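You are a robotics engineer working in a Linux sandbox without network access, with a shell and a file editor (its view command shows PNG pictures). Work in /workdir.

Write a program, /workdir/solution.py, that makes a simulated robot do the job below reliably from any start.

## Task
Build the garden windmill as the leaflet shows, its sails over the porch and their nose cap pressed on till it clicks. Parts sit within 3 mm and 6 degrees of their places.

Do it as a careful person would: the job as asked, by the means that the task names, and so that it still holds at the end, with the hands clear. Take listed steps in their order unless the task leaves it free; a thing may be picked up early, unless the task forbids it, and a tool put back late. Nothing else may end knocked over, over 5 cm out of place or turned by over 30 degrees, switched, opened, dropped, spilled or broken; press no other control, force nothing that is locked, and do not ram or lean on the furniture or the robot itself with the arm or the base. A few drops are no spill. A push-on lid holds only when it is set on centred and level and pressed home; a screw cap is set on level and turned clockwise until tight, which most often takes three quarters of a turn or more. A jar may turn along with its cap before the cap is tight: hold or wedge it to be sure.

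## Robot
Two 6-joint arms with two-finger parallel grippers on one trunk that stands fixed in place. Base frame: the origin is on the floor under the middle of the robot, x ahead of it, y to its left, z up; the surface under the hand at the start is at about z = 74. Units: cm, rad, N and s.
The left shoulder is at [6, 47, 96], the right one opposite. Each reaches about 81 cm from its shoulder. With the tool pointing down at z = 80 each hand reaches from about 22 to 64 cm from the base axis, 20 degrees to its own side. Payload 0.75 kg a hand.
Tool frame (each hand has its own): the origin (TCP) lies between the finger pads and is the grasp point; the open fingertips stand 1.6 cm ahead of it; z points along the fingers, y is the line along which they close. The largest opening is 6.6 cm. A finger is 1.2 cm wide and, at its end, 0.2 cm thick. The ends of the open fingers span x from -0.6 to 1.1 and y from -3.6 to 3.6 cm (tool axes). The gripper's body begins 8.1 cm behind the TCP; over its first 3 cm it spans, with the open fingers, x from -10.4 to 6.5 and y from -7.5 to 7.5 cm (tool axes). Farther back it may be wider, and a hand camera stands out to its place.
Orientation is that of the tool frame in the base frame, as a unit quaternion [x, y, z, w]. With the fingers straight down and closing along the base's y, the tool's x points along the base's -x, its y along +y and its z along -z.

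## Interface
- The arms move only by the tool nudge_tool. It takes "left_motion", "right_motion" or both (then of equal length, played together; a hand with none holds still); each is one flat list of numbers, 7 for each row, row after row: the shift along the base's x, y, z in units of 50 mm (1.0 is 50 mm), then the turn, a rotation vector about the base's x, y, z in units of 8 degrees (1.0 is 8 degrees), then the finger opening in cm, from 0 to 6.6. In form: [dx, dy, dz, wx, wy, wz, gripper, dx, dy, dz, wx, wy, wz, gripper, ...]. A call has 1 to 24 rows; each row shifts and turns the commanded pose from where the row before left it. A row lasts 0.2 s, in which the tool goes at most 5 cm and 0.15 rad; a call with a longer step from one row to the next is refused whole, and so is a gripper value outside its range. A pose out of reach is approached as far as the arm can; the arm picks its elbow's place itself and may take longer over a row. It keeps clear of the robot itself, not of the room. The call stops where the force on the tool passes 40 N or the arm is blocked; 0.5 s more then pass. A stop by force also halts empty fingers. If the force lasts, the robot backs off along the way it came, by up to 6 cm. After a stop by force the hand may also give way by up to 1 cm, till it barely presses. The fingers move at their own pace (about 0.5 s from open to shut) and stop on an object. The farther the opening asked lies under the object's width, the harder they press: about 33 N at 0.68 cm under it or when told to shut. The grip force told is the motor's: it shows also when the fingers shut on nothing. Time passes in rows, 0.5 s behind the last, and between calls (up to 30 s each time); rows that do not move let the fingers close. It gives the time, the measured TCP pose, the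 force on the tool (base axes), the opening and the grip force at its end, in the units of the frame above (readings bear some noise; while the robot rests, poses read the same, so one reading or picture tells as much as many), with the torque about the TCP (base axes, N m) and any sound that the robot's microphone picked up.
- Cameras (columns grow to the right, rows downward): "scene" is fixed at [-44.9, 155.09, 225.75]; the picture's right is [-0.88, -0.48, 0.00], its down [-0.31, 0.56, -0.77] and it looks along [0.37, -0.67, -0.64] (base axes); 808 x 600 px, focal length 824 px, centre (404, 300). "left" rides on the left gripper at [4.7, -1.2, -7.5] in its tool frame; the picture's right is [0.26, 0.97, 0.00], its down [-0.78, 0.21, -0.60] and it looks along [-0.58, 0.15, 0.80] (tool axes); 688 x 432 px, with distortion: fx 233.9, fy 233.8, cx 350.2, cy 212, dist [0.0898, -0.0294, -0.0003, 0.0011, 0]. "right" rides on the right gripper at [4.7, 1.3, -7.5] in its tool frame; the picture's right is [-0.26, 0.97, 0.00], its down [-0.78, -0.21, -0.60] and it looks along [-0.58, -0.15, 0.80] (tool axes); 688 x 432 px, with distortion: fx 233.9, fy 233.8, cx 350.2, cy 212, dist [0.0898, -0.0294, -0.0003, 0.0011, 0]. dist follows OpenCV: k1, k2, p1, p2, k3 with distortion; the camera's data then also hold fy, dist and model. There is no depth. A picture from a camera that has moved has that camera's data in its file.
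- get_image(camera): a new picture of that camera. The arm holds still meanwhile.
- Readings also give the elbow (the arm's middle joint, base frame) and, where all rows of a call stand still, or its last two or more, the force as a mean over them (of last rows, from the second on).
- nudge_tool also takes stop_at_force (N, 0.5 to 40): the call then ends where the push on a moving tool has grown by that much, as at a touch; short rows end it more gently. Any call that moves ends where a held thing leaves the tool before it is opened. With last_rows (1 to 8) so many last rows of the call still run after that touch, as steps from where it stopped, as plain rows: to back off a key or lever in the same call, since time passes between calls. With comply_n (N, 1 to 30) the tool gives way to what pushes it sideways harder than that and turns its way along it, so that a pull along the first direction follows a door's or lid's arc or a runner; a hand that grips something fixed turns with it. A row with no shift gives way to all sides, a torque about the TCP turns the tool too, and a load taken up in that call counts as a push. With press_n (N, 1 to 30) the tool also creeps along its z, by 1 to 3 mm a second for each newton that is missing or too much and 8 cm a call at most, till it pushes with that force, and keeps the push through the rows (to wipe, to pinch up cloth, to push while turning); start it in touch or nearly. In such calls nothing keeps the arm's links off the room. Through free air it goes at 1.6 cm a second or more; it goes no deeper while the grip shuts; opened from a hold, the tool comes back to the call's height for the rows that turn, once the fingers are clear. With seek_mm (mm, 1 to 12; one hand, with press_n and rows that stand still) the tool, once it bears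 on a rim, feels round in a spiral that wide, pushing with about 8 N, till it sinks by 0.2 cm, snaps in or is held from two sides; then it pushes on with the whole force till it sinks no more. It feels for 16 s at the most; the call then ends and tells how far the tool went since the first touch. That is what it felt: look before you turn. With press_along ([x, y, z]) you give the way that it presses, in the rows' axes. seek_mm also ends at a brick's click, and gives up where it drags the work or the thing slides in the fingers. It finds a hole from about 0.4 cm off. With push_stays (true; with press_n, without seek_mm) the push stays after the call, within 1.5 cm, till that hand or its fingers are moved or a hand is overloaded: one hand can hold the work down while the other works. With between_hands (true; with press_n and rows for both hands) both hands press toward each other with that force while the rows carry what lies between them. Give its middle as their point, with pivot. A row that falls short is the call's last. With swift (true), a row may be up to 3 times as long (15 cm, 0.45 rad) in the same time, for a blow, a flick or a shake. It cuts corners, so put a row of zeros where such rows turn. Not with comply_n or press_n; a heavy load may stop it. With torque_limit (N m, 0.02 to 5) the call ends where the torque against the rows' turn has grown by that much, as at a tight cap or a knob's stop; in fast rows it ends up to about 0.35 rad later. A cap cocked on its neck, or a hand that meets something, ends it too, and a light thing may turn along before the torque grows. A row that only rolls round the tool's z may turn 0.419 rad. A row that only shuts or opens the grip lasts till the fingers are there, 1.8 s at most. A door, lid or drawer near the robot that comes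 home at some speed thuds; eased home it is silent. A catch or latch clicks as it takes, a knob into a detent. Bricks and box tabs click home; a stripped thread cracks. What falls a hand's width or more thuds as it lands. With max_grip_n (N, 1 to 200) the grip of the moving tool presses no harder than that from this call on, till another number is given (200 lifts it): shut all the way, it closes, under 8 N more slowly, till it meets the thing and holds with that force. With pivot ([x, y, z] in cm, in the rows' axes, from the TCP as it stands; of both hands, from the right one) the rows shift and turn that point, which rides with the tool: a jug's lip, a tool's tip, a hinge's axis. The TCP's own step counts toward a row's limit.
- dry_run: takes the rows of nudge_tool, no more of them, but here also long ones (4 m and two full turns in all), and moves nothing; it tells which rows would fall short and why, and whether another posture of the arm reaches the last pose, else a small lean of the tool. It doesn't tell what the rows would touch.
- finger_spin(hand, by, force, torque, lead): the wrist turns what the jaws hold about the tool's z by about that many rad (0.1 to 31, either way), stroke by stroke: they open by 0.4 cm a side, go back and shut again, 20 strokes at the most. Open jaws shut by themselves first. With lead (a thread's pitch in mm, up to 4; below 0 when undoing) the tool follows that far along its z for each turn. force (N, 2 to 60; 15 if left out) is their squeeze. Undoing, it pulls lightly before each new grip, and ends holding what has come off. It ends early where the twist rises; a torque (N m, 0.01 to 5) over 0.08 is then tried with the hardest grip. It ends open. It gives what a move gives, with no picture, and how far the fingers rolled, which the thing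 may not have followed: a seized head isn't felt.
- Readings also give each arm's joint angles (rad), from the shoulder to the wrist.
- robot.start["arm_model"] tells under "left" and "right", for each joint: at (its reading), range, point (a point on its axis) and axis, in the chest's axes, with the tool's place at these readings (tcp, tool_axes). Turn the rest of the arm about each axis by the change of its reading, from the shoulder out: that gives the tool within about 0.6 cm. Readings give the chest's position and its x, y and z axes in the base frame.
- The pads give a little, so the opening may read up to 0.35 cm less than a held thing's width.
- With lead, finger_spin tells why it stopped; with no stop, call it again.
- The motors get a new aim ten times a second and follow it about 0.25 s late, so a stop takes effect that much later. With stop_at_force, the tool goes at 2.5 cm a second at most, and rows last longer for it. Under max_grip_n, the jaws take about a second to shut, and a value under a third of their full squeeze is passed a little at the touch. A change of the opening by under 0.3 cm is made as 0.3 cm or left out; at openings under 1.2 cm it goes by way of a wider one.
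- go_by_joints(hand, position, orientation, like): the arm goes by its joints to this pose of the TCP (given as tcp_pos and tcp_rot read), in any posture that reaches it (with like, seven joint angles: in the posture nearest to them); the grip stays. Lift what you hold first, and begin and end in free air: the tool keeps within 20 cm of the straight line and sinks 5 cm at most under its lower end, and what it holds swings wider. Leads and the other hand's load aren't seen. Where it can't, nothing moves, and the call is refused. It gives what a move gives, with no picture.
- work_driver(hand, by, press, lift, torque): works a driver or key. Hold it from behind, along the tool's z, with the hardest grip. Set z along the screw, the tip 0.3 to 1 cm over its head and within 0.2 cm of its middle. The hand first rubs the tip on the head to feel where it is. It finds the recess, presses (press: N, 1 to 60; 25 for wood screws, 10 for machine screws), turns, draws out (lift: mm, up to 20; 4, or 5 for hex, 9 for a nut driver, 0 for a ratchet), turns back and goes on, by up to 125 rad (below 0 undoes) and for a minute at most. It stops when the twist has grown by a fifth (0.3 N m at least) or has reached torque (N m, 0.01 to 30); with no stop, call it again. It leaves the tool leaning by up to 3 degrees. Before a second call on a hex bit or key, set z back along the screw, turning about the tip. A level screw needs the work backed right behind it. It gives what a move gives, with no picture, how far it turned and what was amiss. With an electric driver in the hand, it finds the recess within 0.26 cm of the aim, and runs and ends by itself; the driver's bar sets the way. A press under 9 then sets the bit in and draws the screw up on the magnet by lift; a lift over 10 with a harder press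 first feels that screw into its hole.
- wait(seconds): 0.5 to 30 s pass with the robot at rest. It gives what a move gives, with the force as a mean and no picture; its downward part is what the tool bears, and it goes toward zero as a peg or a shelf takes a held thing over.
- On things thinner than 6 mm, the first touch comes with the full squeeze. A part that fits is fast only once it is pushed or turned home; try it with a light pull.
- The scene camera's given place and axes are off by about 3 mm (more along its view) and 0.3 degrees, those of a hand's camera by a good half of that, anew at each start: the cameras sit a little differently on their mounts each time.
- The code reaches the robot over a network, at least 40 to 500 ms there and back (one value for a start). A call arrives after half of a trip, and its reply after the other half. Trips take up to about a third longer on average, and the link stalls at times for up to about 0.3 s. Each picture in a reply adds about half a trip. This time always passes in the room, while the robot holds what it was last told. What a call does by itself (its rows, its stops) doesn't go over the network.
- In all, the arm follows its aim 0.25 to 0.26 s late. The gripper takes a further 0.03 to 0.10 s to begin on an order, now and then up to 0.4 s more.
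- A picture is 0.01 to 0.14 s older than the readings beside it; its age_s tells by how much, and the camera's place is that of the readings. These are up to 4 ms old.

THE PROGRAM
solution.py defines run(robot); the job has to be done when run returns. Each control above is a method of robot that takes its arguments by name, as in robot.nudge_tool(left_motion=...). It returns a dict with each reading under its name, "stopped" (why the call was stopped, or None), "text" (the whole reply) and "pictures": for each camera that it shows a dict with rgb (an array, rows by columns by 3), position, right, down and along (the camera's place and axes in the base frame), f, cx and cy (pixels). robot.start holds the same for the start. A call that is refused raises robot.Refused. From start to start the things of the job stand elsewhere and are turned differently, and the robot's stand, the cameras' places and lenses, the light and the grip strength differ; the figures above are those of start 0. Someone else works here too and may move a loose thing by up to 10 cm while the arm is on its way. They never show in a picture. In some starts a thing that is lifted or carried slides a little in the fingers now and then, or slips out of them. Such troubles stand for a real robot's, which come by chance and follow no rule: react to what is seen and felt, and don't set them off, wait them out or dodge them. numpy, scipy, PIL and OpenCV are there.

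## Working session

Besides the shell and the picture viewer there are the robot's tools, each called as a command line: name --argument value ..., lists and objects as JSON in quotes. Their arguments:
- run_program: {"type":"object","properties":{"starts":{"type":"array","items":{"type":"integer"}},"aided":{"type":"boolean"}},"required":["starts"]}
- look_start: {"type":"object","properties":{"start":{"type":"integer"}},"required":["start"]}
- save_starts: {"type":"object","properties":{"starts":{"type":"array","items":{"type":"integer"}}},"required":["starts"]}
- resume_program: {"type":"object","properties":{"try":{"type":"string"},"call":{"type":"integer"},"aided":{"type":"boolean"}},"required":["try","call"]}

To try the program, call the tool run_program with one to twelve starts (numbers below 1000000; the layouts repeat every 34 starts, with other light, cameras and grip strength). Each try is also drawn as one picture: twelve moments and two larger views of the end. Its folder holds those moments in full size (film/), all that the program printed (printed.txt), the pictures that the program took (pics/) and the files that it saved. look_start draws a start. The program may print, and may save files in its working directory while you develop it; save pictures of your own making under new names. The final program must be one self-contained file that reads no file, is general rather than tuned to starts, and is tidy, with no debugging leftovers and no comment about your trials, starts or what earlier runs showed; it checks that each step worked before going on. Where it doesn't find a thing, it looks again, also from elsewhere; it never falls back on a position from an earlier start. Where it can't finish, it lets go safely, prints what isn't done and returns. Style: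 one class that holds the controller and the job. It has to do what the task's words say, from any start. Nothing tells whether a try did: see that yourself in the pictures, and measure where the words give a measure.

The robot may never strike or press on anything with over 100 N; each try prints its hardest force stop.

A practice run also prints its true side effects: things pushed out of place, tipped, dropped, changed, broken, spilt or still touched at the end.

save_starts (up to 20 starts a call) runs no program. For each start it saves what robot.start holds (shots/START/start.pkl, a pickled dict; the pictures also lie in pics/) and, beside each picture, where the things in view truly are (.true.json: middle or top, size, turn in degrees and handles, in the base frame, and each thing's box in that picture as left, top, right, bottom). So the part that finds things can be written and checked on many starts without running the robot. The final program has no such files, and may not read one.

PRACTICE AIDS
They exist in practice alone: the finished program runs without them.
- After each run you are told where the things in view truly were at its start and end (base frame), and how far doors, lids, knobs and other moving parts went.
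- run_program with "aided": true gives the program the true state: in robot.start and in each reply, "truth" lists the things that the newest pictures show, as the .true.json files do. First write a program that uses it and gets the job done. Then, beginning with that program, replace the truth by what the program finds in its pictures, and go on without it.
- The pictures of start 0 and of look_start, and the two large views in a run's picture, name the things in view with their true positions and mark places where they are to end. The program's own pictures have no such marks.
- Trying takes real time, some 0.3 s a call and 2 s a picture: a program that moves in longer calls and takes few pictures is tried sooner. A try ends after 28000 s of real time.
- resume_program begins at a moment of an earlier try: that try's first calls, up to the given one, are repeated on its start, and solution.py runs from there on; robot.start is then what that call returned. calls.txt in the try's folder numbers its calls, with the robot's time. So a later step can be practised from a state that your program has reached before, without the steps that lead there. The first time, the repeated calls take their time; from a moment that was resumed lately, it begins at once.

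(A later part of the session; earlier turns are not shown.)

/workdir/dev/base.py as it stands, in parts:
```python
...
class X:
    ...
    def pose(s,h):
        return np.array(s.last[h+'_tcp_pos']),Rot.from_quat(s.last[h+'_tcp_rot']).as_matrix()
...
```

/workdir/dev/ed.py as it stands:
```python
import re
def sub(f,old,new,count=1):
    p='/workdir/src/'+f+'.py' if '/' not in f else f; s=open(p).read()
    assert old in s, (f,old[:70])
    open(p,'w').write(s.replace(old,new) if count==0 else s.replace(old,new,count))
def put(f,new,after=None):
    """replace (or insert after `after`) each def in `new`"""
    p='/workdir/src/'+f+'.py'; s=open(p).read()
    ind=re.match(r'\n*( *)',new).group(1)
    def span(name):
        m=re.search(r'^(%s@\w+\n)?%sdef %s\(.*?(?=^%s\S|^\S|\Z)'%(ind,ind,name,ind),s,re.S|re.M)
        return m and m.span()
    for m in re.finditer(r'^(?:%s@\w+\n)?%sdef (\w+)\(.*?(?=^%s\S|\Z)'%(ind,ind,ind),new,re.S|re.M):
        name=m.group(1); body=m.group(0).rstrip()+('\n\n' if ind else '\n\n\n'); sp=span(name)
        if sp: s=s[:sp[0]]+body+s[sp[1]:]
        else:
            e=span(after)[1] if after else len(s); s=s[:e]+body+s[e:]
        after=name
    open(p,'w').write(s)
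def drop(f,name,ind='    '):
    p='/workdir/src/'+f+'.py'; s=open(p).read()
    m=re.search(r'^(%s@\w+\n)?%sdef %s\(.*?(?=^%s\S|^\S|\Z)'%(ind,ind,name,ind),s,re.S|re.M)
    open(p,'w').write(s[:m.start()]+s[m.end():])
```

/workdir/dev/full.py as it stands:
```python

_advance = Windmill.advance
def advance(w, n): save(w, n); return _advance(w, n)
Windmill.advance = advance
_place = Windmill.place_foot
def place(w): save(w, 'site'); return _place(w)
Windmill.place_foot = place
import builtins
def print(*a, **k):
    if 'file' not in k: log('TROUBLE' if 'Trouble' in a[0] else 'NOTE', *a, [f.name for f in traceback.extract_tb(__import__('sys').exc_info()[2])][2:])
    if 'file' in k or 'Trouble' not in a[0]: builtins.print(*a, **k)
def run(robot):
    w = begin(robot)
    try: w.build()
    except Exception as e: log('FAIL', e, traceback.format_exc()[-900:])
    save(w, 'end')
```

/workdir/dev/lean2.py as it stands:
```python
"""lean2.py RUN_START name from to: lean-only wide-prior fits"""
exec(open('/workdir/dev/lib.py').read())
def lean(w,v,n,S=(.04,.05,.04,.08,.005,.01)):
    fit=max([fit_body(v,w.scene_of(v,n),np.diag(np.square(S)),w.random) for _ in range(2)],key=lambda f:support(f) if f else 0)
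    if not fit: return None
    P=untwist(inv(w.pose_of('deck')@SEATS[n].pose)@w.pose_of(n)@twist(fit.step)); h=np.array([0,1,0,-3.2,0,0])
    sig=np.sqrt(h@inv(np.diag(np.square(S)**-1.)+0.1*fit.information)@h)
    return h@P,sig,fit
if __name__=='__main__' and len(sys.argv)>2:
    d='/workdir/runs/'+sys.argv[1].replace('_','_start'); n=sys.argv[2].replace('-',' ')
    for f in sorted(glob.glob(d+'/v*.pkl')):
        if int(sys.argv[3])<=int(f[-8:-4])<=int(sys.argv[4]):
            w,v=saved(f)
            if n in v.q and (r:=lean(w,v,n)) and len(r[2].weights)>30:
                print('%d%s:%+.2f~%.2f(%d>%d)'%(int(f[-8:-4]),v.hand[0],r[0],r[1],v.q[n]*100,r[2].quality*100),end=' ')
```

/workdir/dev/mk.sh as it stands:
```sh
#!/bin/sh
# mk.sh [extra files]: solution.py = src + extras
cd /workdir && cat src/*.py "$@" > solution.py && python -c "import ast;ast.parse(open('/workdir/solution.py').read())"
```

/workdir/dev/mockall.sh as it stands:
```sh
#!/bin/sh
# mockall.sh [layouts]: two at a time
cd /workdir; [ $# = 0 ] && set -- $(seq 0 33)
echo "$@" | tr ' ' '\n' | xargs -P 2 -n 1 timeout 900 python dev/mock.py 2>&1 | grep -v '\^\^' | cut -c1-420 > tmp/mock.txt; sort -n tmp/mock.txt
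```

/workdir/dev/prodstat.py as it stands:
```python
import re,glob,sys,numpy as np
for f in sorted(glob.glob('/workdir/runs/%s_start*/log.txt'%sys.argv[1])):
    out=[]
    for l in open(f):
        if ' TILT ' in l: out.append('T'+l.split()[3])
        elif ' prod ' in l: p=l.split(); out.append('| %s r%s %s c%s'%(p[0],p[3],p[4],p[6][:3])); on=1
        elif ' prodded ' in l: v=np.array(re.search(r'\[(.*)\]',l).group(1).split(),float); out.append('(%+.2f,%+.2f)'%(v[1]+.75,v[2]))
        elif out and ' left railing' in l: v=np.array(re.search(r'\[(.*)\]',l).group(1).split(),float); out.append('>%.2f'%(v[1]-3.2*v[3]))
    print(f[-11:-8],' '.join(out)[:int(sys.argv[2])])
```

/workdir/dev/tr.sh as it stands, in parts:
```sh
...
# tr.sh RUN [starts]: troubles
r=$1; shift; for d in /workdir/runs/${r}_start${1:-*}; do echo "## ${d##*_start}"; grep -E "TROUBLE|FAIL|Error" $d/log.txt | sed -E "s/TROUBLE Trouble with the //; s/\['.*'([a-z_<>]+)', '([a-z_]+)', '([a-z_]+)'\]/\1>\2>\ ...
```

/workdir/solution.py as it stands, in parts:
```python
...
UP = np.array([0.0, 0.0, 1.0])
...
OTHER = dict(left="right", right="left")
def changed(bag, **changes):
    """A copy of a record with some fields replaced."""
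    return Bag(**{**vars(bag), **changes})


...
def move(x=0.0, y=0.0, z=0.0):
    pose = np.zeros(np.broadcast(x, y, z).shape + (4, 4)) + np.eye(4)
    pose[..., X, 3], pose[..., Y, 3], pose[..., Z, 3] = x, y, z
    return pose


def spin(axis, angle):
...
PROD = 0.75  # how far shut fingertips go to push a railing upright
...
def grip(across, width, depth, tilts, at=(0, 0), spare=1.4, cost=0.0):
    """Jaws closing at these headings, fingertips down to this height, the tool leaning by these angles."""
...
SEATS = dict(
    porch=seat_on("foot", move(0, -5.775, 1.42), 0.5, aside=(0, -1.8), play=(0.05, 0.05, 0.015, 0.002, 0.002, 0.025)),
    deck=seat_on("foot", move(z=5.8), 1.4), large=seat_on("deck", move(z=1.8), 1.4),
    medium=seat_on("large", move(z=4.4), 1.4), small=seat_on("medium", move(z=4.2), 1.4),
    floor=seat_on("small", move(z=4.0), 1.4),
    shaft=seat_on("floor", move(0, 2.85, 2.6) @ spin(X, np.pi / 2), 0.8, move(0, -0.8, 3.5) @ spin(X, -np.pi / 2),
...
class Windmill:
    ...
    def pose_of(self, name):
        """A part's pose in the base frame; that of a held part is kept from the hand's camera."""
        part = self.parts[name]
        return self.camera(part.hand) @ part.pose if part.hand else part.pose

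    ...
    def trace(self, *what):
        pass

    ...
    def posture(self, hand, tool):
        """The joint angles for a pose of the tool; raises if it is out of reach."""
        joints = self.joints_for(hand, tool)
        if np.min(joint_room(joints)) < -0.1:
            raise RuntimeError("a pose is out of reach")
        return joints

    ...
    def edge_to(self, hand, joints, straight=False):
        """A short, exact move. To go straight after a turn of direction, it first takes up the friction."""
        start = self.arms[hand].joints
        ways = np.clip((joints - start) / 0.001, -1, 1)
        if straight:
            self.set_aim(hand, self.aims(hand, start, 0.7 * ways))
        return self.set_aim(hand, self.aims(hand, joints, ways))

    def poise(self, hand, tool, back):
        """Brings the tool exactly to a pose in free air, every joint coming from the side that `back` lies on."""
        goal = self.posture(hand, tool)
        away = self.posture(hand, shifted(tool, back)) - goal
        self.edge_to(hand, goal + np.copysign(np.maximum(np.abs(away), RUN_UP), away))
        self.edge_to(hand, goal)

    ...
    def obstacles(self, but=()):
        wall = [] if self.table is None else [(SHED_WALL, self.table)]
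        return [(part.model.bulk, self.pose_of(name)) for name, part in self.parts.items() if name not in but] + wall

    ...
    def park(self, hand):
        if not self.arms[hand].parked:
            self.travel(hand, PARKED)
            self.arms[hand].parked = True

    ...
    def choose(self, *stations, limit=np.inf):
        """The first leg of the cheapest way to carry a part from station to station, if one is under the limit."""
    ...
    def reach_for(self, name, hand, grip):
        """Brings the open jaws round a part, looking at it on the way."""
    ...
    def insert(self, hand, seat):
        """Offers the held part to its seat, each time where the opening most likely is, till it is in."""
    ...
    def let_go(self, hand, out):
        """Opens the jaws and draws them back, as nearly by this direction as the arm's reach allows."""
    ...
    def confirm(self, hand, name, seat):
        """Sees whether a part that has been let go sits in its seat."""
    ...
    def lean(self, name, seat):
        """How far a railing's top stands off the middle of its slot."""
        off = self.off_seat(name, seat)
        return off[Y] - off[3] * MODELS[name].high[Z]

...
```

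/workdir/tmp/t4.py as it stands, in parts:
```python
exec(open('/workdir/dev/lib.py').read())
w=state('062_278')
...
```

run_program --starts '[285,286,287,288,289,290,291,292,293,294,295,296]'

```text
start 285: the program ran to its end; ended at 1977 s after 1359 calls; force stops 0; side effects: none; picture: runs/063_start285/film.png
truly, at the start (base frame, cm): windmill foot middle [50.5, -4.9, 77.6], turned 153.0 degrees; porch middle [29.6, -26.4, 75.9], turned 71.0 degrees; stage deck middle [55.1, 16.8, 75.6], turned -1.0 degrees; white railing middle [29.8, 21.7, 76.6], turned -74.0 degrees; white railing middle [31.8, 15.0, 76.6], turned -74.0 degrees; white railing middle [33.1, 22.6, 76.6], turned -74.0 degrees; white railing middle [35.1, 15.9, 76.6], turned -74.0 degrees; white railing middle [36.4, 23.6, 76.6], turned -74.0 degrees; white railing middle [38.3, 16.9, 76.6], turned -74.0 degrees; white railing middle [39.6, 24.5, 76.6], turned -74.0 degrees; white railing middle [41.6, 17.8, 76.6], turned -74.0 degrees; large thatched storey middle [72.5, 36.4, 76.9], turned -167.0 degrees; medium thatched storey middle [56.6, 36.0, 76.8], turned -86.0 degrees; small thatched storey middle [38.6, 40.1, 76.7], turned 67.0 degrees; green cap floor middle [32.9, -8.5, 75.3], turned -166.0 degrees; windshaft middle [29.4, -39.3, 80.0], turned -97.0 degrees
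truly, at the end (base frame, cm): windmill foot middle [30.9, -0.3, 77.6], turned 22.0 degrees; stage deck middle [30.9, -0.3, 81.4], turned -68.0 degrees; white railing middle [27.9, -7.4, 82.2], turned 157.0 degrees; white railing middle [23.7, -3.1, 82.2], turned -68.0 degrees; white railing middle [23.8, 2.8, 82.2], turned 67.0 degrees; white railing middle [28.0, 6.8, 82.2], turned -158.0 degrees; white railing middle [33.9, 6.8, 82.2], turned -23.0 degrees; white railing middle [38.1, 2.5, 82.2], turned -68.0 degrees; white railing middle [38.0, -3.3, 82.2], turned 67.0 degrees; large thatched storey middle [30.9, -0.3, 84.5], turned -158.0 degrees; medium thatched storey middle [30.9, -0.4, 88.8], turned -158.0 degrees; small thatched storey middle [30.9, -0.4, 92.9], turned 112.0 degrees; green cap floor middle [30.9, -0.3, 95.5], turned 23.0 degrees; cap roof middle [30.9, -0.3, 98.0], turned 23.0 degrees; cream sail pair middle [33.0, -5.1, 96.8], turned 26.0 degrees; red sail pair middle [33.5, -6.2, 96.8], turned 118.0 degrees
The windmill is built and its nose cap has clicked.
The windmill is built and its nose cap has clicked.

start 286: the program ran to its end; ended at 2017 s after 1392 calls; force stops 0; side effects: none; picture: runs/063_start286/film.png
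truly, at the start (base frame, cm): windmill foot middle [52.0, -3.1, 77.6], turned -99.0 degrees; porch middle [51.0, 25.4, 75.9], turned -30.0 degrees; stage deck middle [64.7, 13.1, 75.6], turned -101.0 degrees; white railing middle [38.5, 20.9, 76.6], turned -106.0 degrees; white railing middle [36.6, 14.2, 76.6], turned -106.0 degrees; white railing middle [41.8, 20.0, 76.6], turned -106.0 degrees; white railing middle [39.8, 13.3, 76.6], turned -106.0 degrees; white railing middle [45.1, 19.0, 76.6], turned -106.0 degrees; white railing middle [43.1, 12.3, 76.6], turned -106.0 degrees; white railing middle [48.3, 18.1, 76.6], turned -106.0 degrees; white railing middle [46.3, 11.3, 76.6], turned -106.0 degrees; large thatched storey middle [74.9, 31.0, 76.9], turned -105.0 degrees; medium thatched storey middle [59.1, 32.9, 76.8], turned -72.0 degrees; small thatched storey middle [49.5, 42.2, 76.7], turned -96.0 degrees; green cap floor middle [34.7, -4.1, 75.3], turned -73.0 degrees; windshaft middle [34.8, -29.6, 80.0], turned -115.0 degrees
truly, at the end (base frame, cm): windmill foot middle [35.7, -6.1, 77.6], turned 1.0 degrees; stage deck middle [35.7, -6.1, 81.4], turned -177.0 degrees; white railing middle [41.5, -11.3, 82.2], turned -132.0 degrees; white railing middle [43.4, -5.8, 82.2], turned -87.0 degrees; white railing middle [40.9, -0.4, 82.2], turned -42.0 degrees; white railing middle [35.3, 1.6, 82.2], turned 3.0 degrees; white railing middle [30.1, -0.9, 82.2], turned -133.0 degrees; white railing middle [28.1, -6.4, 82.2], turned -87.0 degrees; white railing middle [30.6, -11.9, 82.2], turned -42.0 degrees; large thatched storey middle [35.8, -6.1, 84.5], turned -177.0 degrees; medium thatched storey middle [35.8, -6.1, 88.8], turned -87.0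 degrees; small thatched storey middle [35.8, -6.1, 92.9], turned -88.0 degrees; green cap floor middle [35.8, -6.0, 95.5], turned 0.0 degrees; cap roof middle [35.8, -6.0, 98.0], turned -1.0 degrees; cream sail pair middle [35.9, -11.3, 96.8], turned 180.0 degrees; red sail pair middle [35.9, -12.5, 96.8], turned 102.0 degrees
The windmill is built and its nose cap has clicked.
The windmill is built and its nose cap has clicked.

start 287: the program ran to its end; ended at 1926 s after 1434 calls; force stops 0; side effects: none; picture: runs/063_start287/film.png
truly, at the start (base frame, cm): windmill foot middle [55.6, -3.9, 77.6], turned 12.0 degrees; porch middle [41.1, -10.3, 75.9], turned -160.0 degrees; stage deck middle [55.9, 19.4, 75.6], turned 173.0 degrees; white railing middle [34.0, 26.7, 76.6], turned -133.0 degrees; white railing middle [29.3, 21.6, 76.6], turned -133.0 degrees; white railing middle [36.5, 24.4, 76.6], turned -133.0 degrees; white railing middle [31.7, 19.3, 76.6], turned -133.0 degrees; white railing middle [39.0, 22.1, 76.6], turned -133.0 degrees; white railing middle [34.2, 16.9, 76.6], turned -133.0 degrees; white railing middle [41.5, 19.7, 76.6], turned -133.0 degrees; white railing middle [36.7, 14.6, 76.6], turned -133.0 degrees; large thatched storey middle [61.7, 38.3, 76.9], turned -172.0 degrees; medium thatched storey middle [47.3, 51.1, 76.8], turned 42.0 degrees; small thatched storey middle [31.8, 46.6, 76.7], turned 27.0 degrees; green cap floor middle [30.7, 0.8, 75.3], turned 24.0 degrees; windshaft middle [30.8, -38.6, 80.0], turned -87.0 degrees
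truly, at the end (base frame, cm): windmill foot middle [40.2, 1.8, 77.6], turned -1.0 degrees; stage deck middle [40.2, 1.8, 81.4], turned 89.0 degrees; white railing middle [34.7, -3.6, 82.2], turned -46.0 degrees; white railing middle [32.6, 1.9, 82.2], turned 89.0 degrees; white railing middle [34.8, 7.3, 82.2], turned -136.0 degrees; white railing middle [40.3, 9.5, 82.2], turned 179.0 degrees; white railing middle [45.7, 7.2, 82.2], turned -46.0 degrees; white railing middle [47.9, 1.7, 82.2], turned 90.0 degrees; white railing middle [45.6, -3.8, 82.2], turned -136.0 degrees; white railing middle [40.1, -5.9, 82.2], turned -1.0 degrees; large thatched storey middle [40.2, 1.8, 84.5], turned 90.0 degrees; medium thatched storey middle [40.2, 1.7, 88.8], turned -180.0 degrees; small thatched storey middle [40.2, 1.7, 92.9], turned 91.0 degrees; green cap floor middle [40.2, 1.8, 95.5], turned 1.0 degrees; cap roof middle [40.2, 1.8, 98.0], turned 1.0 degrees; cream sail pair middle [40.3, -3.5, 96.8], turned -1.0 degrees
The windmill is built and its nose cap has clicked.
The windmill is built and its nose cap has clicked.

start 288: the program ran to its end; ended at 1856 s after 1412 calls; force stops 0; side effects: none; picture: runs/063_start288/film.png
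truly, at the start (base frame, cm): windmill foot middle [49.8, -6.5, 77.6], turned 172.0 degrees; porch middle [31.7, 3.0, 75.9], turned -151.0 degrees; stage deck middle [63.1, 11.9, 75.6], turned -109.0 degrees; white railing middle [35.5, 17.4, 76.6], turned -104.0 degrees; white railing middle [33.8, 10.6, 76.6], turned -104.0 degrees; white railing middle [38.8, 16.6, 76.6], turned -104.0 degrees; white railing middle [37.1, 9.8, 76.6], turned -104.0 degrees; white railing middle [42.1, 15.8, 76.6], turned -104.0 degrees; white railing middle [40.4, 9.0, 76.6], turned -104.0 degrees; white railing middle [45.4, 15.0, 76.6], turned -104.0 degrees; white railing middle [43.7, 8.2, 76.6], turned -104.0 degrees; large thatched storey middle [74.3, 35.0, 76.9], turned -66.0 degrees; medium thatched storey middle [50.6, 35.9, 76.8], turned 3.0 degrees; small thatched storey middle [39.0, 30.4, 76.7], turned -100.0 degrees; green cap floor middle [34.1, -14.6, 75.3], turned -110.0 degrees; windshaft middle [31.8, -44.0, 80.0], turned -99.0 degrees
truly, at the end (base frame, cm): windmill foot middle [36.2, -6.7, 77.6], turned 1.0 degrees; stage deck middle [36.2, -6.7, 81.4], turned -179.0 degrees; white railing middle [36.2, -14.4, 82.2], turned -179.0 degrees; white railing middle [41.8, -12.0, 82.2], turned -134.0 degrees; white railing middle [43.9, -6.5, 82.2], turned -89.0 degrees; white railing middle [41.6, -1.2, 82.2], turned -44.0 degrees; white railing middle [36.2, 1.1, 82.2], turned 1.0 degrees; white railing middle [30.7, -1.2, 82.2], turned -134.0 degrees; white railing middle [28.5, -6.8, 82.2], turned -90.0 degrees; white railing middle [30.8, -12.2, 82.2], turned -44.0 degrees; large thatched storey middle [36.2, -6.6, 84.5], turned -89.0 degrees;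 medium thatched storey middle [36.3, -6.6, 88.8], turned 1.0 degrees; small thatched storey middle [36.3, -6.7, 92.9], turned 91.0 degrees; green cap floor middle [36.3, -6.6, 95.5], turned 1.0 degrees; cap roof middle [36.3, -6.6, 98.0], turned 1.0 degrees; cream sail pair middle [36.5, -11.9, 96.8], turned -176.0 degrees
The windmill is built and its nose cap has clicked.
The windmill is built and its nose cap has clicked.

start 289: the program ran to its end; ended at 1506 s after 1198 calls; force stops 0; side effects: none; picture: runs/063_start289/film.png
truly, at the start (base frame, cm): windmill foot middle [58.9, -8.4, 77.6], turned 58.0 degrees; porch middle [32.5, -22.8, 75.9], turned -154.0 degrees; stage deck middle [60.3, 15.4, 75.6], turned -93.0 degrees; white railing middle [32.8, 19.5, 76.6], turned -93.0 degrees; white railing middle [32.5, 12.5, 76.6], turned -93.0 degrees; white railing middle [36.2, 19.3, 76.6], turned -93.0 degrees; white railing middle [35.9, 12.3, 76.6], turned -93.0 degrees; white railing middle [39.6, 19.1, 76.6], turned -93.0 degrees; white railing middle [39.3, 12.2, 76.6], turned -93.0 degrees; white railing middle [43.0, 19.0, 76.6], turned -93.0 degrees; white railing middle [42.7, 12.0, 76.6], turned -93.0 degrees; large thatched storey middle [52.5, 42.4, 76.9], turned -91.0 degrees; medium thatched storey middle [47.4, 31.6, 76.8], turned -89.0 degrees; small thatched storey middle [33.6, 33.6, 76.7], turned -33.0 degrees; green cap floor middle [36.1, -10.9, 75.3], turned -2.0 degrees; windshaft middle [37.4, -47.6, 80.0], turned -106.0 degrees
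truly, at the end (base frame, cm): windmill foot middle [37.6, -1.2, 77.6], turned -1.0 degrees; stage deck middle [37.5, -1.2, 81.4], turned 178.0 degrees; white railing middle [31.9, -6.5, 82.2], turned 133.0 degrees; white railing middle [29.8, -1.0, 82.2], turned -92.0 degrees; white railing middle [32.3, 4.5, 82.2], turned 43.0 degrees; white railing middle [37.8, 6.5, 82.2], turned 178.0 degrees; white railing middle [43.2, 4.0, 82.2], turned 133.0 degrees; white railing middle [45.2, -1.5, 82.2], turned -92.0 degrees; white railing middle [37.2, -8.9, 82.2], turned -2.0 degrees; large thatched storey middle [37.5, -1.2, 84.5], turned -92.0 degrees; medium thatched storey middle [37.5, -1.2, 88.8], turned 88.0 degrees; small thatched storey middle [37.5, -1.3, 92.9], turned 89.0 degrees; green cap floor middle [37.5, -1.1, 95.5], turned -1.0 degrees; cap roof middle [37.6, -1.2, 98.0], turned -1.0 degrees; cream sail pair middle [37.4, -6.4, 96.8], turned -179.0 degrees; red sail pair middle [37.4, -7.6, 96.8], turned 97.0 degrees
The windmill is built and its nose cap has clicked.
The windmill is built and its nose cap has clicked.

start 290: the program ran to its end; ended at 2432 s after 1497 calls; force stops 0; side effects: none; picture: runs/063_start290/film.png
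truly, at the start (base frame, cm): windmill foot middle [50.2, -5.1, 77.6], turned -75.0 degrees; porch middle [36.6, -15.6, 75.9], turned -87.0 degrees; stage deck middle [55.2, 14.8, 75.6], turned -80.0 degrees; white railing middle [27.4, 15.4, 76.6], turned -93.0 degrees; white railing middle [27.0, 8.4, 76.6], turned -93.0 degrees; white railing middle [30.8, 15.2, 76.6], turned -93.0 degrees; white railing middle [30.4, 8.2, 76.6], turned -93.0 degrees; white railing middle [34.2, 15.0, 76.6], turned -93.0 degrees; white railing middle [33.8, 8.0, 76.6], turned -93.0 degrees; white railing middle [37.6, 14.8, 76.6], turned -93.0 degrees; white railing middle [37.2, 7.8, 76.6], turned -93.0 degrees; large thatched storey middle [59.6, 35.3, 76.9], turned 153.0 degrees; medium thatched storey middle [36.6, 31.6, 76.8], turned 106.0 degrees; small thatched storey middle [26.8, 28.0, 76.7], turned 95.0 degrees; green cap floor middle [36.4, -27.1, 75.3], turned 167.0 degrees; windshaft middle [52.9, -49.4, 80.0], turned -96.0 degrees
truly, at the end (base frame, cm): windmill foot middle [36.2, -10.0, 77.6], turned -120.0 degrees; porch middle [31.2, -7.1, 77.3], turned -119.0 degrees; stage deck middle [36.2, -10.0, 81.4], turned -119.0 degrees; white railing middle [28.8, -12.0, 82.2], turned -74.0 degrees; white railing middle [42.9, -13.8, 82.2], turned -119.0 degrees; white railing middle [43.6, -8.0, 82.2], turned -75.0 degrees; white railing middle [40.0, -3.3, 82.2], turned 151.0 degrees; white railing middle [34.2, -2.8, 82.2], turned 16.0 degrees; large thatched storey middle [36.2, -10.0, 84.5], turned 61.0 degrees; medium thatched storey middle [36.2, -10.0, 88.8], turned -29.0 degrees; small thatched storey middle [36.2, -10.0, 92.9], turned -119.0 degrees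; green cap floor middle [36.3, -10.0, 95.5], turned -120.0 degrees; cap roof middle [36.2, -10.0, 98.0], turned -121.0 degrees; cream sail pair middle [31.7, -7.4, 96.8], turned -120.0 degrees; red sail pair middle [30.6, -6.8, 96.8], turned -18.0 degrees; socket block middle [50.5, -49.1, 75.6], turned -96.0 degrees
The windmill is built and its nose cap has clicked.
Not done, or not seen in place: deck, railing 8.

start 291: the program ran to its end; ended at 1843 s after 1180 calls; force stops 0; side effects: none; picture: runs/063_start291/film.png
truly, at the start (base frame, cm): windmill foot middle [43.0, 8.5, 77.6], turned 62.0 degrees; porch middle [37.6, 26.8, 75.9], turned 110.0 degrees; stage deck middle [49.5, 31.0, 75.6], turned -76.0 degrees; white railing middle [22.1, 29.8, 76.6], turned -78.0 degrees; white railing middle [23.6, 23.0, 76.6], turned -78.0 degrees; white railing middle [25.5, 30.5, 76.6], turned -78.0 degrees; white railing middle [26.9, 23.7, 76.6], turned -78.0 degrees; white railing middle [28.8, 31.2, 76.6], turned -78.0 degrees; white railing middle [30.2, 24.4, 76.6], turned -78.0 degrees; white railing middle [32.1, 32.0, 76.6], turned -78.0 degrees; white railing middle [33.6, 25.1, 76.6], turned -78.0 degrees; large thatched storey middle [52.5, 48.6, 76.9], turned 57.0 degrees; medium thatched storey middle [35.3, 50.7, 76.8], turned 164.0 degrees; small thatched storey middle [22.7, 48.8, 76.7], turned -30.0 degrees; green cap floor middle [57.0, -33.5, 75.3], turned 88.0 degrees; windshaft middle [40.2, -26.9, 80.0], turned -100.0 degrees
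truly, at the end (base frame, cm): windmill foot middle [33.5, 5.9, 77.6], turned 23.0 degrees; stage deck middle [33.5, 5.9, 81.4], turned 24.0 degrees; white railing middle [30.8, -1.3, 82.2], turned 159.0 degrees; white railing middle [26.6, 2.7, 82.2], turned -66.0 degrees; white railing middle [26.3, 8.7, 82.2], turned -111.0 degrees; white railing middle [40.5, 9.1, 82.2], turned -66.0 degrees; white railing middle [40.8, 3.2, 82.2], turned 69.0 degrees; white railing middle [36.7, -1.1, 82.2], turned -156.0 degrees; large thatched storey middle [33.5, 5.9, 84.5], turned 24.0 degrees; medium thatched storey middle [33.6, 5.9, 88.8], turned 24.0 degrees; small thatched storey middle [33.6, 5.9, 92.9], turned -156.0 degrees; green cap floor middle [33.6, 6.0, 95.5], turned 22.0 degrees; cap roof middle [33.6, 5.9, 98.0], turned 22.0 degrees; cream sail pair middle [35.6, 1.1, 96.8], turned -158.0 degrees; red sail pair middle [36.1, 0.0, 96.8], turned 123.0 degrees; red finial middle [33.6, 5.8, 100.9], turned 101.0 degrees
The windmill is built and its nose cap has clicked.
The windmill is built and its nose cap has clicked.

start 292: the program ran to its end; ended at 1697 s after 1096 calls; force stops 0; side effects: none; picture: runs/063_start292/film.png
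truly, at the start (base frame, cm): windmill foot middle [46.1, -1.0, 77.6], turned 22.0 degrees; porch middle [32.8, 6.1, 75.9], turned -133.0 degrees; stage deck middle [48.9, 20.2, 75.6], turned -100.0 degrees; white railing middle [21.7, 21.8, 76.6], turned -77.0 degrees; white railing middle [23.4, 15.0, 76.6], turned -77.0 degrees; white railing middle [25.0, 22.6, 76.6], turned -77.0 degrees; white railing middle [26.7, 15.8, 76.6], turned -77.0 degrees; white railing middle [28.3, 23.4, 76.6], turned -77.0 degrees; white railing middle [30.0, 16.5, 76.6], turned -77.0 degrees; white railing middle [31.6, 24.1, 76.6], turned -77.0 degrees; white railing middle [33.3, 17.3, 76.6], turned -77.0 degrees; large thatched storey middle [55.8, 38.8, 76.9], turned -27.0 degrees; medium thatched storey middle [39.6, 51.1, 76.8], turned 27.0 degrees; small thatched storey middle [40.6, 36.0, 76.7], turned 54.0 degrees; green cap floor middle [29.7, -12.5, 75.3], turned -65.0 degrees; windshaft middle [34.8, -36.9, 80.0], turned -73.0 degrees
truly, at the end (base frame, cm): windmill foot middle [46.1, -1.0, 77.6], turned 22.0 degrees; stage deck middle [46.1, -1.0, 81.4], turned -69.0 degrees; white railing middle [48.9, -8.2, 82.2], turned 21.0 degrees; white railing middle [53.1, -4.0, 82.2], turned -114.0 degrees; white railing middle [53.2, 1.8, 82.2], turned 112.0 degrees; white railing middle [49.1, 6.1, 82.2], turned 156.0 degrees; white railing middle [43.3, 6.2, 82.2], turned -159.0 degrees; white railing middle [39.0, 2.1, 82.2], turned 67.0 degrees; white railing middle [38.9, -3.8, 82.2], turned 111.0 degrees; white railing middle [43.0, -8.0, 82.2], turned -24.0 degrees; large thatched storey middle [46.1, -1.0, 84.5], turned -159.0 degrees; medium thatched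 storey middle [46.1, -1.0, 88.8], turned 21.0 degrees; small thatched storey middle [46.1, -1.0, 92.9], turned 111.0 degrees; green cap floor middle [46.1, -0.9, 95.5], turned 21.0 degrees; cap roof middle [46.1, -1.0, 98.0], turned 21.0 degrees; cream sail pair middle [48.1, -5.8, 96.8], turned 22.0 degrees
The windmill is built and its nose cap has clicked.
The windmill is built and its nose cap has clicked.

start 293: the program ran to its end; ended at 2044 s after 1527 calls; force stops 0; side effects: none; picture: runs/063_start293/film.png
truly, at the start (base frame, cm): windmill foot middle [55.3, -6.5, 77.6], turned -94.0 degrees; porch middle [44.6, 5.9, 75.9], turned 40.0 degrees; stage deck middle [59.7, 19.9, 75.6], turned -148.0 degrees; white railing middle [26.6, 13.4, 76.6], turned -92.0 degrees; white railing middle [26.3, 6.4, 76.6], turned -92.0 degrees; white railing middle [30.0, 13.3, 76.6], turned -92.0 degrees; white railing middle [29.7, 6.3, 76.6], turned -92.0 degrees; white railing middle [33.4, 13.1, 76.6], turned -92.0 degrees; white railing middle [33.1, 6.1, 76.6], turned -92.0 degrees; white railing middle [36.8, 13.0, 76.6], turned -92.0 degrees; white railing middle [36.5, 6.0, 76.6], turned -92.0 degrees; large thatched storey middle [55.8, 38.1, 76.9], turned -74.0 degrees; medium thatched storey middle [33.1, 26.3, 76.8], turned -83.0 degrees; small thatched storey middle [36.3, 43.0, 76.7], turned 66.0 degrees; green cap floor middle [30.5, -25.0, 75.3], turned 111.0 degrees; windshaft middle [38.2, -39.9, 80.0], turned -80.0 degrees
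truly, at the end (base frame, cm): windmill foot middle [31.5, -7.3, 77.6], turned -1.0 degrees; stage deck middle [31.5, -7.3, 81.4], turned 179.0 degrees; white railing middle [31.4, -15.0, 82.2], turned -1.0 degrees; white railing middle [36.9, -12.8, 82.2], turned -136.0 degrees; white railing middle [39.2, -7.3, 82.2], turned 89.0 degrees; white railing middle [37.0, -1.9, 82.2], turned -46.0 degrees; white railing middle [31.6, 0.5, 82.2], turned 179.0 degrees; white railing middle [26.2, -1.8, 82.2], turned 44.0 degrees; white railing middle [23.8, -7.1, 82.2], turned 89.0 degrees; white railing middle [26.0, -12.6, 82.2], turned 134.0 degrees; large thatched storey middle [31.6, -7.2, 84.5], turned -91.0 degrees; medium thatched storey middle [31.6, -7.3, 88.8], turned 89.0 degrees; small thatched storey middle [31.6, -7.3, 92.9], turned 179.0 degrees; green cap floor middle [31.6, -7.2, 95.5], turned -1.0 degrees; cap roof middle [31.5, -7.3, 98.0], turned -1.0 degrees; cream sail pair middle [31.5, -12.5, 96.8], turned -2.0 degrees
The windmill is built and its nose cap has clicked.
The windmill is built and its nose cap has clicked.

start 294: the program ran to its end; ended at 1809 s after 1333 calls; force stops 0; side effects: none; picture: runs/063_start294/film.png
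truly, at the start (base frame, cm): windmill foot middle [60.6, -8.5, 77.6], turned -81.0 degrees; porch middle [43.2, -16.1, 75.9], turned -154.0 degrees; stage deck middle [70.5, 13.2, 75.6], turned -104.0 degrees; white railing middle [39.1, 17.0, 76.6], turned -102.0 degrees; white railing middle [37.6, 10.2, 76.6], turned -102.0 degrees; white railing middle [42.4, 16.3, 76.6], turned -102.0 degrees; white railing middle [40.9, 9.4, 76.6], turned -102.0 degrees; white railing middle [45.7, 15.5, 76.6], turned -102.0 degrees; white railing middle [44.2, 8.7, 76.6], turned -102.0 degrees; white railing middle [49.0, 14.8, 76.6], turned -102.0 degrees; white railing middle [47.5, 8.0, 76.6], turned -102.0 degrees; large thatched storey middle [75.4, 28.5, 76.9], turned 154.0 degrees; medium thatched storey middle [61.0, 34.1, 76.8], turned -172.0 degrees; small thatched storey middle [45.8, 26.5, 76.7], turned 51.0 degrees; green cap floor middle [33.8, -17.2, 75.3], turned 168.0 degrees; windshaft middle [31.2, -46.4, 80.0], turned -107.0 degrees
truly, at the end (base frame, cm): windmill foot middle [38.6, -6.5, 77.6], turned -1.0 degrees; stage deck middle [38.5, -6.5, 81.4], turned 178.0 degrees; white railing middle [43.8, -12.1, 82.2], turned -137.0 degrees; white railing middle [46.2, -6.8, 82.2], turned -92.0 degrees; white railing middle [44.1, -1.2, 82.2], turned -47.0 degrees; white railing middle [38.8, 1.2, 82.2], turned -2.0 degrees; white railing middle [33.3, -0.8, 82.2], turned -137.0 degrees; white railing middle [30.8, -6.2, 82.2], turned -92.0 degrees; white railing middle [32.9, -11.7, 82.2], turned -47.0 degrees; large thatched storey middle [38.5, -6.4, 84.5], turned 88.0 degrees; medium thatched storey middle [38.5, -6.4, 88.8], turned 178.0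 degrees; small thatched storey middle [38.5, -6.5, 92.9], turned -91.0 degrees; green cap floor middle [38.5, -6.4, 95.5], turned 0.0 degrees; cap roof middle [38.5, -6.4, 98.0], turned 0.0 degrees; cream sail pair middle [38.4, -11.7, 96.8], turned -178.0 degrees; red sail pair middle [38.4, -12.9, 96.8], turned -101.0 degrees
The windmill is built and its nose cap has clicked.
The windmill is built and its nose cap has clicked.

start 295: the program ran to its end; ended at 1930 s after 1402 calls; force stops 0; side effects: none; picture: runs/063_start295/film.png
truly, at the start (base frame, cm): windmill foot middle [41.7, -1.7, 77.6], turned 160.0 degrees; porch middle [21.8, -25.7, 75.9], turned 11.0 degrees; stage deck middle [47.5, 23.6, 75.6], turned -90.0 degrees; white railing middle [24.4, 21.8, 76.6], turned -79.0 degrees; white railing middle [25.7, 14.9, 76.6], turned -79.0 degrees; white railing middle [27.8, 22.4, 76.6], turned -79.0 degrees; white railing middle [29.1, 15.5, 76.6], turned -79.0 degrees; white railing middle [31.1, 23.0, 76.6], turned -79.0 degrees; white railing middle [32.4, 16.1, 76.6], turned -79.0 degrees; white railing middle [34.5, 23.7, 76.6], turned -79.0 degrees; white railing middle [35.8, 16.8, 76.6], turned -79.0 degrees; large thatched storey middle [49.6, 46.0, 76.9], turned 27.0 degrees; medium thatched storey middle [32.8, 48.8, 76.8], turned 14.0 degrees; small thatched storey middle [27.7, 34.3, 76.7], turned 7.0 degrees; green cap floor middle [29.8, -17.1, 75.3], turned -82.0 degrees; windshaft middle [30.5, -39.9, 80.0], turned -77.0 degrees
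truly, at the end (base frame, cm): windmill foot middle [33.2, -0.5, 77.6], turned 1.0 degrees; stage deck middle [33.1, -0.5, 81.4], turned -89.0 degrees; white railing middle [27.8, -6.1, 82.2], turned 136.0 degrees; white railing middle [25.4, -0.6, 82.2], turned -89.0 degrees; white railing middle [27.6, 4.9, 82.2], turned 46.0 degrees; white railing middle [33.0, 7.2, 82.2], turned -179.0 degrees; white railing middle [38.5, 5.0, 82.2], turned -44.0 degrees; white railing middle [40.8, -0.4, 82.2], turned 91.0 degrees; white railing middle [38.6, -5.9, 82.2], turned 46.0 degrees; white railing middle [33.2, -8.2, 82.2], turned 1.0 degrees; large thatched storey middle [33.1, -0.5, 84.5], turned -179.0 degrees; medium thatched storey middle [33.2, -0.5, 88.8], turned -179.0 degrees; small thatched storey middle [33.2, -0.5, 92.9], turned -180.0 degrees; green cap floor middle [33.2, -0.4, 95.5], turned 0.0 degrees; cap roof middle [33.3, -0.5, 98.0], turned 0.0 degrees; cream sail pair middle [33.2, -5.7, 96.8], turned -180.0 degrees
The windmill is built and its nose cap has clicked.
The windmill is built and its nose cap has clicked.

start 296: the program ran to its end; ended at 2743 s after 1493 calls; force stops 0; side effects: none; picture: runs/063_start296/film.png
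truly, at the start (base frame, cm): windmill foot middle [61.5, -12.1, 77.6], turned 106.0 degrees; porch middle [38.8, -15.5, 75.9], turned -87.0 degrees; stage deck middle [57.4, 6.7, 75.6], turned 13.0 degrees; white railing middle [28.1, 1.0, 76.6], turned -84.0 degrees; white railing middle [28.8, -5.9, 76.6], turned -84.0 degrees; white railing middle [31.4, 1.4, 76.6], turned -84.0 degrees; white railing middle [32.2, -5.5, 76.6], turned -84.0 degrees; white railing middle [34.8, 1.8, 76.6], turned -84.0 degrees; white railing middle [35.6, -5.2, 76.6], turned -84.0 degrees; white railing middle [38.2, 2.2, 76.6], turned -84.0 degrees; white railing middle [39.0, -4.8, 76.6], turned -84.0 degrees; large thatched storey middle [60.0, 28.4, 76.9], turned -71.0 degrees; medium thatched storey middle [38.3, 24.9, 76.8], turned -148.0 degrees; small thatched storey middle [36.3, 13.4, 76.7], turned 94.0 degrees; green cap floor middle [48.6, -16.9, 75.3], turned 26.0 degrees; windshaft middle [45.5, -59.5, 80.0], turned -97.0 degrees
truly, at the end (base frame, cm): windmill foot middle [35.8, -19.1, 77.6], turned 0.0 degrees; stage deck middle [35.8, -19.1, 81.4], turned 1.0 degrees; white railing middle [35.9, -26.7, 82.2], turned 1.0 degrees; white railing middle [43.5, -19.0, 82.2], turned -89.0 degrees; white railing middle [41.1, -13.5, 82.2], turned -44.0 degrees; white railing middle [35.6, -11.4, 82.2], turned -179.0 degrees; white railing middle [30.2, -13.7, 82.2], turned 46.0 degrees; white railing middle [28.0, -19.2, 82.2], turned 91.0 degrees; white railing middle [30.4, -24.6, 82.2], turned -44.0 degrees; large thatched storey middle [35.8, -19.1, 84.5], turned -178.0 degrees; medium thatched storey middle [35.7, -19.1, 88.8], turned 92.0 degrees;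 small thatched storey middle [35.7, -19.2, 92.9], turned 91.0 degrees; green cap floor middle [35.7, -19.1, 95.5], turned 0.0 degrees; cap roof middle [35.7, -19.1, 98.0], turned 0.0 degrees; cream sail pair middle [35.6, -24.3, 96.8], turned 0.0 degrees; red sail pair middle [35.6, -25.5, 96.8], turned 83.0 degrees
The windmill is built and its nose cap has clicked.
The windmill is built and its nose cap has clicked.
```

```bash
cd /workdir && rm -rf tmp/src063; cp -r src tmp/src063; python dev/prodstat.py 063 900 | sed -E 's/\([^)]*\) //g; s/\| [0-9]+ /| /g' | cut -c1-260; grep -H TROUBLE runs/063_start*/log.txt | grep -v "with the railing" | sed -E 's/runs.063_start//; s/.log.txt//; s/TROUBLE Trouble with//' | cut -c1-130
```

```text
285 T1 T2 T8 T5 | r8 0.36 c1.5 >0.00 | r1 0.34 c3.6 >0.29 | r1 0.32 c3.9 >0.34 | r1 0.34 c5.1 >-0.01 | r5 -0.39 c0.3 >0.02
286 T1 T2 T8 T7 | r1 0.34 c3.2 >-0.04 | r8 0.37 c1.6 >-0.02 | r2 0.32 c3.0 >0.32 | r2 0.32 c3.1 >0.36 | r2 0.36 c3.5 >0.21 | r2 0.25 c3.3 >-0.05
287 T1 T2 T8 T5 | r1 0.38 c3.1 >0.30 | r1 0.32 c3.5 >-0.05 | r8 0.38 c2.1 >0.32 | r8 0.33 c2.8 >0.32 | r8 0.34 c3.0 >0.36 | r8 0.36 c2.6 >0.33 | r8 0.34 c3.3 >-0.05
288 T1 T2 T8 T4 | r1 0.35 c3.1 >-0.08 | r8 0.36 c1.6 >0.01 | r2 0.30 c3.0 >0.38 | r2 0.36 c3.3 >0.33 | r2 0.35 c3.4 >-0.04 | r4 -0.34 c0.4 >0.05
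289 T1 T2 T8 T4 | r1 0.31 c3.1 >-0.09 | r8 0.36 c1.9 >-0.03
290 T1 T2 T8 T7 | r2 0.36 c1.5 >-0.06 | r1 0.36 c2.2 >0.31 | r1 0.35 c2.4 >0.27 | r1 0.32 c2.4 >0.31 | r1 0.34 c3.1 >-0.03 | r7 -0.37 c1.0 >0.01
291 T1 T2 T8 T4 | r1 0.33 c3.3 >-0.10 | r8 0.35 c1.8 >-0.03 | r2 0.37 c1.7 >-0.01
292 T1 T8 T3 | r8 0.34 c1.7 >-0.01 | r3 0.37 c1.4 >-0.35 | r3 -0.37 c1.3 >-0.00
293 T1 T2 T8 T6 | r1 0.34 c5.2 >0.28 | r1 0.33 c7.7 >0.28 | r1 0.34 c5.4 >-0.19 | r2 0.35 c3.1 >0.32 | r8 0.37 c1.6 >-0.02 | r2 0.34 c3.2 >-0.06 | r6 -0.37 c0.2 >0.01
294 T1 T2 T8 T7 | r1 0.33 c3.1 >-0.06 | r8 0.36 c1.7 >-0.00
295 T1 T2 T8 T3 | r1 0.34 c3.3 >-0.10 | r2 0.36 c2.2 >-0.04 | r8 0.36 c1.8 | r8 0.36 c4.6 >-0.02 | r3 -0.38 c0.6 >0.02
296 T1 T2 T8 T6 | r1 0.35 c4.3 >0.21 | r1 0.33 c3.9 >0.26 | r1 0.33 c4.9 >0.25 | r1 0.32 c5.4 >0.30 | r1 0.33 c7.1 >0.23 | r1 0.34 c4.8 >0.30 | r1 0.33 c7.0 >0.15 | r8 0.37 c1.5 >-0.01
289:601  the large: the large is not where it was. ['advance', '<genexpr>', 'carry', 'take', 'reach_for']
290:1008  the nose: the nose is not where it was. ['advance', '<genexpr>', 'carry', 'take', 'reach_for']
295:840  the floor: the move was cut short (stopped (right hand): the held thing left the tool; the commanded pose is now the meas
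```

```bash
cd /workdir; for a in "289 2" "294 2" "296 2" "291 4" "289 4" "294 7" "296 6"; do set -- $a; n=$(grep "TILT railing $2" runs/063_start$1/log.txt | cut -d' ' -f1); echo "$1 r$2 tilt at $n: $(python dev/lean2.py 063_$1 railing-$2 $((n+12)) $((n+75)) | cut -c1-200)"; done
```

```text
289 r2 tilt at 1086: 1102r:-0.04~0.04(41>44) 1119l:+0.05~0.09(44>47) 1137r:-0.06~0.04(43>43) 1139r:-0.05~0.04(39>44) 1142r:-0.09~0.06(54>54) 1145r:-0.03~0.06(45>47) 1147r:-0.05~0.04(38>43) 1149r:-0.06~0.06(33>39) 1156r:-0
294 r2 tilt at 1205: 1223r:-0.01~0.04(41>46) 1256l:+0.14~0.16(17>21) 1259r:-0.08~0.04(43>41) 1261r:-0.04~0.04(38>38) 1263r:-0.03~0.05(55>60) 1266r:-0.05~0.04(41>41) 1268r:-0.03~0.03(44>46) 1275r:-0.04~0.11(48>51) 1277r:+0
296 r2 tilt at 1166: 1182r:-0.05~0.05(38>39) 1216r:-0.06~0.04(47>47) 1218r:-0.07~0.04(72>72) 1220r:-0.05~0.02(57>59) 1222r:-0.04~0.06(51>53) 1224r:-0.05~0.05(45>44) 1226r:-0.02~0.06(64>69) 1240r:-0.03~0.07(58>56) 
291 r4 tilt at 1077: 1096l:-0.06~0.05(41>41) 1101r:+0.18~0.17(28>33) 1106l:-0.04~0.04(35>36) 1108l:-0.04~0.04(46>45) 1117r:-0.02~0.07(44>47) 1121r:-0.01~0.08(41>44) 1129r:-0.01~0.07(47>46) 1133r:+0.05~0.11(45>48) 1145r:+0
289 r4 tilt at 1113: 1134l:-0.03~0.03(49>46) 1137r:+0.02~0.06(48>49) 1139r:-0.03~0.20(43>42) 1142r:-0.09~0.08(51>49) 1147r:-0.11~0.19(42>43) 
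294 r7 tilt at 1234: 1261r:+0.27~0.09(18>21) 1271r:+0.03~0.06(48>48) 1273r:-0.08~0.08(38>41) 1275r:-0.07~0.07(48>46) 1277r:-0.02~0.05(40>44) 1279r:-0.03~0.05(36>37) 1286r:-0.02~0.04(61>62) 1290r:+0.01~0.04(59>61) 1298r:+0
296 r6 tilt at 1193: 1213l:-0.00~0.04(52>51) 1218r:+0.10~0.19(32>38) 1222r:-0.00~0.04(51>52) 1224r:+0.09~0.13(36>38) 1226r:-0.01~0.06(49>49) 1233r:-0.01~0.03(61>68) 1237r:-0.03~0.03(47>44) 1240r:-0.02~0.05(47>52) 1248r:-0
```

```bash
cd /workdir && python dev/final.py; wc solution.py; awk 'length>120' solution.py | wc -l; grep -n -i "trace\|open(\|pickle\|truth\|debug\|todo\|trial\|start [0-9]\|layout\|earlier run\|imwrite\|sleep" solution.py; sed -n 1,34p solution.py; grep -n "^class\|^import\|^from" solution.py; grep -n "def straighten" -A44 solution.py; python -m pyflakes solution.py 2>&1 | head -3
```

```text
unread fields set()
2552 lines, longest 120
  2551  16794 140300 solution.py
0
1759:                doubt += np.trace(inv(0.1 * motion.T @ motion + np.diag(np.repeat([0.3, 0.05], 3) ** -2))[:3, :3])
"""Builds the garden windmill with two arms, guided by the hand cameras.

Every part has a solid model. Its edges are fitted to the pictures, and one Kalman filter turns
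the fits into the places of all parts and the true geometry of both arms. Grasps and paths are
planned on the same models. Lengths are in cm, angles in rad, poses are 4 x 4 matrices.
"""
from types import SimpleNamespace as Bag

import cv2
import numpy as np
from numpy.linalg import inv
from scipy.ndimage import distance_transform_edt
from scipy.spatial import ConvexHull
from scipy.spatial.transform import Rotation

DEG = np.pi / 180
X, Y, Z = range(3)
UP = np.array([0.0, 0.0, 1.0])
TABLE = 74.0
TABLE_HALF = np.array([35.0, 68.0, 0.0])
HANDS = ("left", "right")
OTHER = dict(left="right", right="left")


def changed(bag, **changes):
    """A copy of a record with some fields replaced."""
    return Bag(**{**vars(bag), **changes})


# ---------------------------------------------------------------- poses

def move(x=0.0, y=0.0, z=0.0):
    pose = np.zeros(np.broadcast(x, y, z).shape + (4, 4)) + np.eye(4)
    pose[..., X, 3], pose[..., Y, 3], pose[..., Z, 3] = x, y, z
7:from types import SimpleNamespace as Bag
9:import cv2
10:import numpy as np
11:from numpy.linalg import inv
12:from scipy.ndimage import distance_transform_edt
13:from scipy.spatial import ConvexHull
14:from scipy.spatial.transform import Rotation
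1061:class Windmill:
2355:    def straighten(self, name):
2356-        """Pushes a railing that leans in its slot upright with the shut fingertips; gives whether a hand can."""
2357-        seat = SEATS[name]
2358-        side = seat.pose @ spin(Z, np.pi * (self.lean(name, seat) < 0))
2359-        station = self.station("rail", (self.pose_of("deck") @ side)[None], obstacles=self.obstacles([name]))
2360-        station.table += self.random.random(station.table.shape) * 0.5 * self.failures.count(name)
2361-        plan = self.choose(station, station)
2362-        if plan:
2363-            self.park(OTHER[plan.hand])
2364-            self.unsure.append(name)
2365-            self.reach_for("deck", plan.hand, changed(plan.grip, pose=side @ plan.grip.pose))
2366-            slot, dip = self.pose_of("deck") @ side, 0.1 + 0.1 * (self.failures.count(name) % 3)
2367-            self.poise(plan.hand, slot @ move(0, -PROD, -dip) @ plan.grip.pose, slot[:3, :3] @ (0, 0.6, dip))
2368-            self.edge_to(plan.hand, self.posture(plan.hand, slot @ plan.grip.pose), True)
2369-            self.let_go(plan.hand, UP)
2370-            self.confirm(plan.hand, name, seat)
2371-            self.unsure.remove(name)
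2372-        return bool(plan)
2373-
2374-    def advance(self, name):
2375-        """Takes a part to its seat or, where no grip allows that, to a place from which one does."""
2376-        for top in self.pile(name)[1:]:
2377-            if not self.parts[top].seat:
2378-                self.set_aside(top, [self.pose_of("foot")])
2379-        if name in SAILS + RAILINGS and self.pose_of(name)[Z, Z] < TOPPLED[name][0][Z, Z] + 0.5:
2380-            return self.turn_over(name)
2381-        if name == "nose":  # it pushes the sails home before it
2382-            self.settle()
2383-        goal = self.goal(name, [SEATS[name]])
2384-        for side, plan in enumerate(self.backing(self.pose_of("roof"), self.obstacles()) if name == "nose" else ()):
2385-            goal.table[side] += plan.cost if plan else np.inf
2386-        tries = (self.carry(name, [self.free_spots(name) for _ in range(relays)] + [goal], limit)
2387-                 for limit in (HANDY, np.inf) for relays in range(3))
2388-        leans = name in RAILINGS and self.entered(name, SEATS[name]) and self.off_seat(name, SEATS[name])[Z] < 0.2
2389-        if not (leans and self.mounted("large") and self.straighten(name) or any(tries)):
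2390-            self.unsure += [SEATS[name].on, name]
2391-            raise RuntimeError(f"no hand can take the {name} to its place")
2392-        if not self.steps_left():
2393-            self.shaken = STEPS
2394-        elif name in RAILINGS and all(map(self.mounted, RAILINGS)):  # one may have jumped when the deck rocked
2395-            self.shaken = self.shaken or RAILINGS
2396-
2397-    def slide_foot(self, there):
2398-        """Drags the foot by its peg toward a stance, as far as one grip allows. It is too heavy to lift."""
2399-        way = drag_way(stance_of(self.pose_of("foot")), there)
python3.13: No module named pyflakes
```

```bash
cd /workdir && python - <<'EOF'
import sys; sys.path.insert(0,'/workdir/dev')
from ed import *
put('h_job','''
    def straighten(self, name):
        """Pushes a railing that leans in its slot upright with the shut fingertips; gives whether a hand can.

        After a failure it tries from another side, and dips deeper.
        """
        seat, failures = SEATS[name], self.failures.count(name)
        side = seat.pose @ spin(Z, np.pi * (self.lean(name, seat) < 0))
        station = self.station("rail", (self.pose_of("deck") @ side)[None], obstacles=self.obstacles([name]))
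        station.table += self.random.random(station.table.shape) * 0.5 * failures
        plan = self.choose(station, station)
        if not plan:
            return False
        self.trace("prod", name, self.lean(name, seat), plan.hand, plan.cost, plan.grip.pose[:3, Z], plan.grip.pose[:3, Y])
        self.park(OTHER[plan.hand])
        self.unsure.append(name)
        self.reach_for("deck", plan.hand, changed(plan.grip, pose=side @ plan.grip.pose))
        slot, dip = self.pose_of("deck") @ side, 0.1 * (1 + failures % 3)
        self.poise(plan.hand, slot @ move(0, -PROD, -dip) @ plan.grip.pose, slot[:3, :3] @ (0, 0.6, dip))
        self.edge_to(plan.hand, self.posture(plan.hand, slot @ plan.grip.pose), True)
        self.let_go(plan.hand, UP)
        self.confirm(plan.hand, name, seat)
        self.unsure.remove(name)
        return True
''')
EOF
dev/mk.sh dev/debug.py dev/full.py dev/prod.py && timeout 500 dev/mockall.sh 25 26 2>&1 | tail -3; grep -c " prod " runs/mock_start25/log.txt; python dev/final.py; cp solution.py tmp/final064.py; rm -rf tmp/src064; cp -r src tmp/src064; python -c "import solution; print(solution.run)"; rm -rf __pycache__; df -h /workdir | tail -1
```

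```text
25 calls 1338 154s carries 22 slides 4 missing [] [] 0
26 calls 1372 144s carries 23 slides 4 missing [] [] 0
4
unread fields set()
2556 lines, longest 120
<function run at 0x7ffac0d9cae0>
/dev/vda        252G   62G   20G  77% /
```

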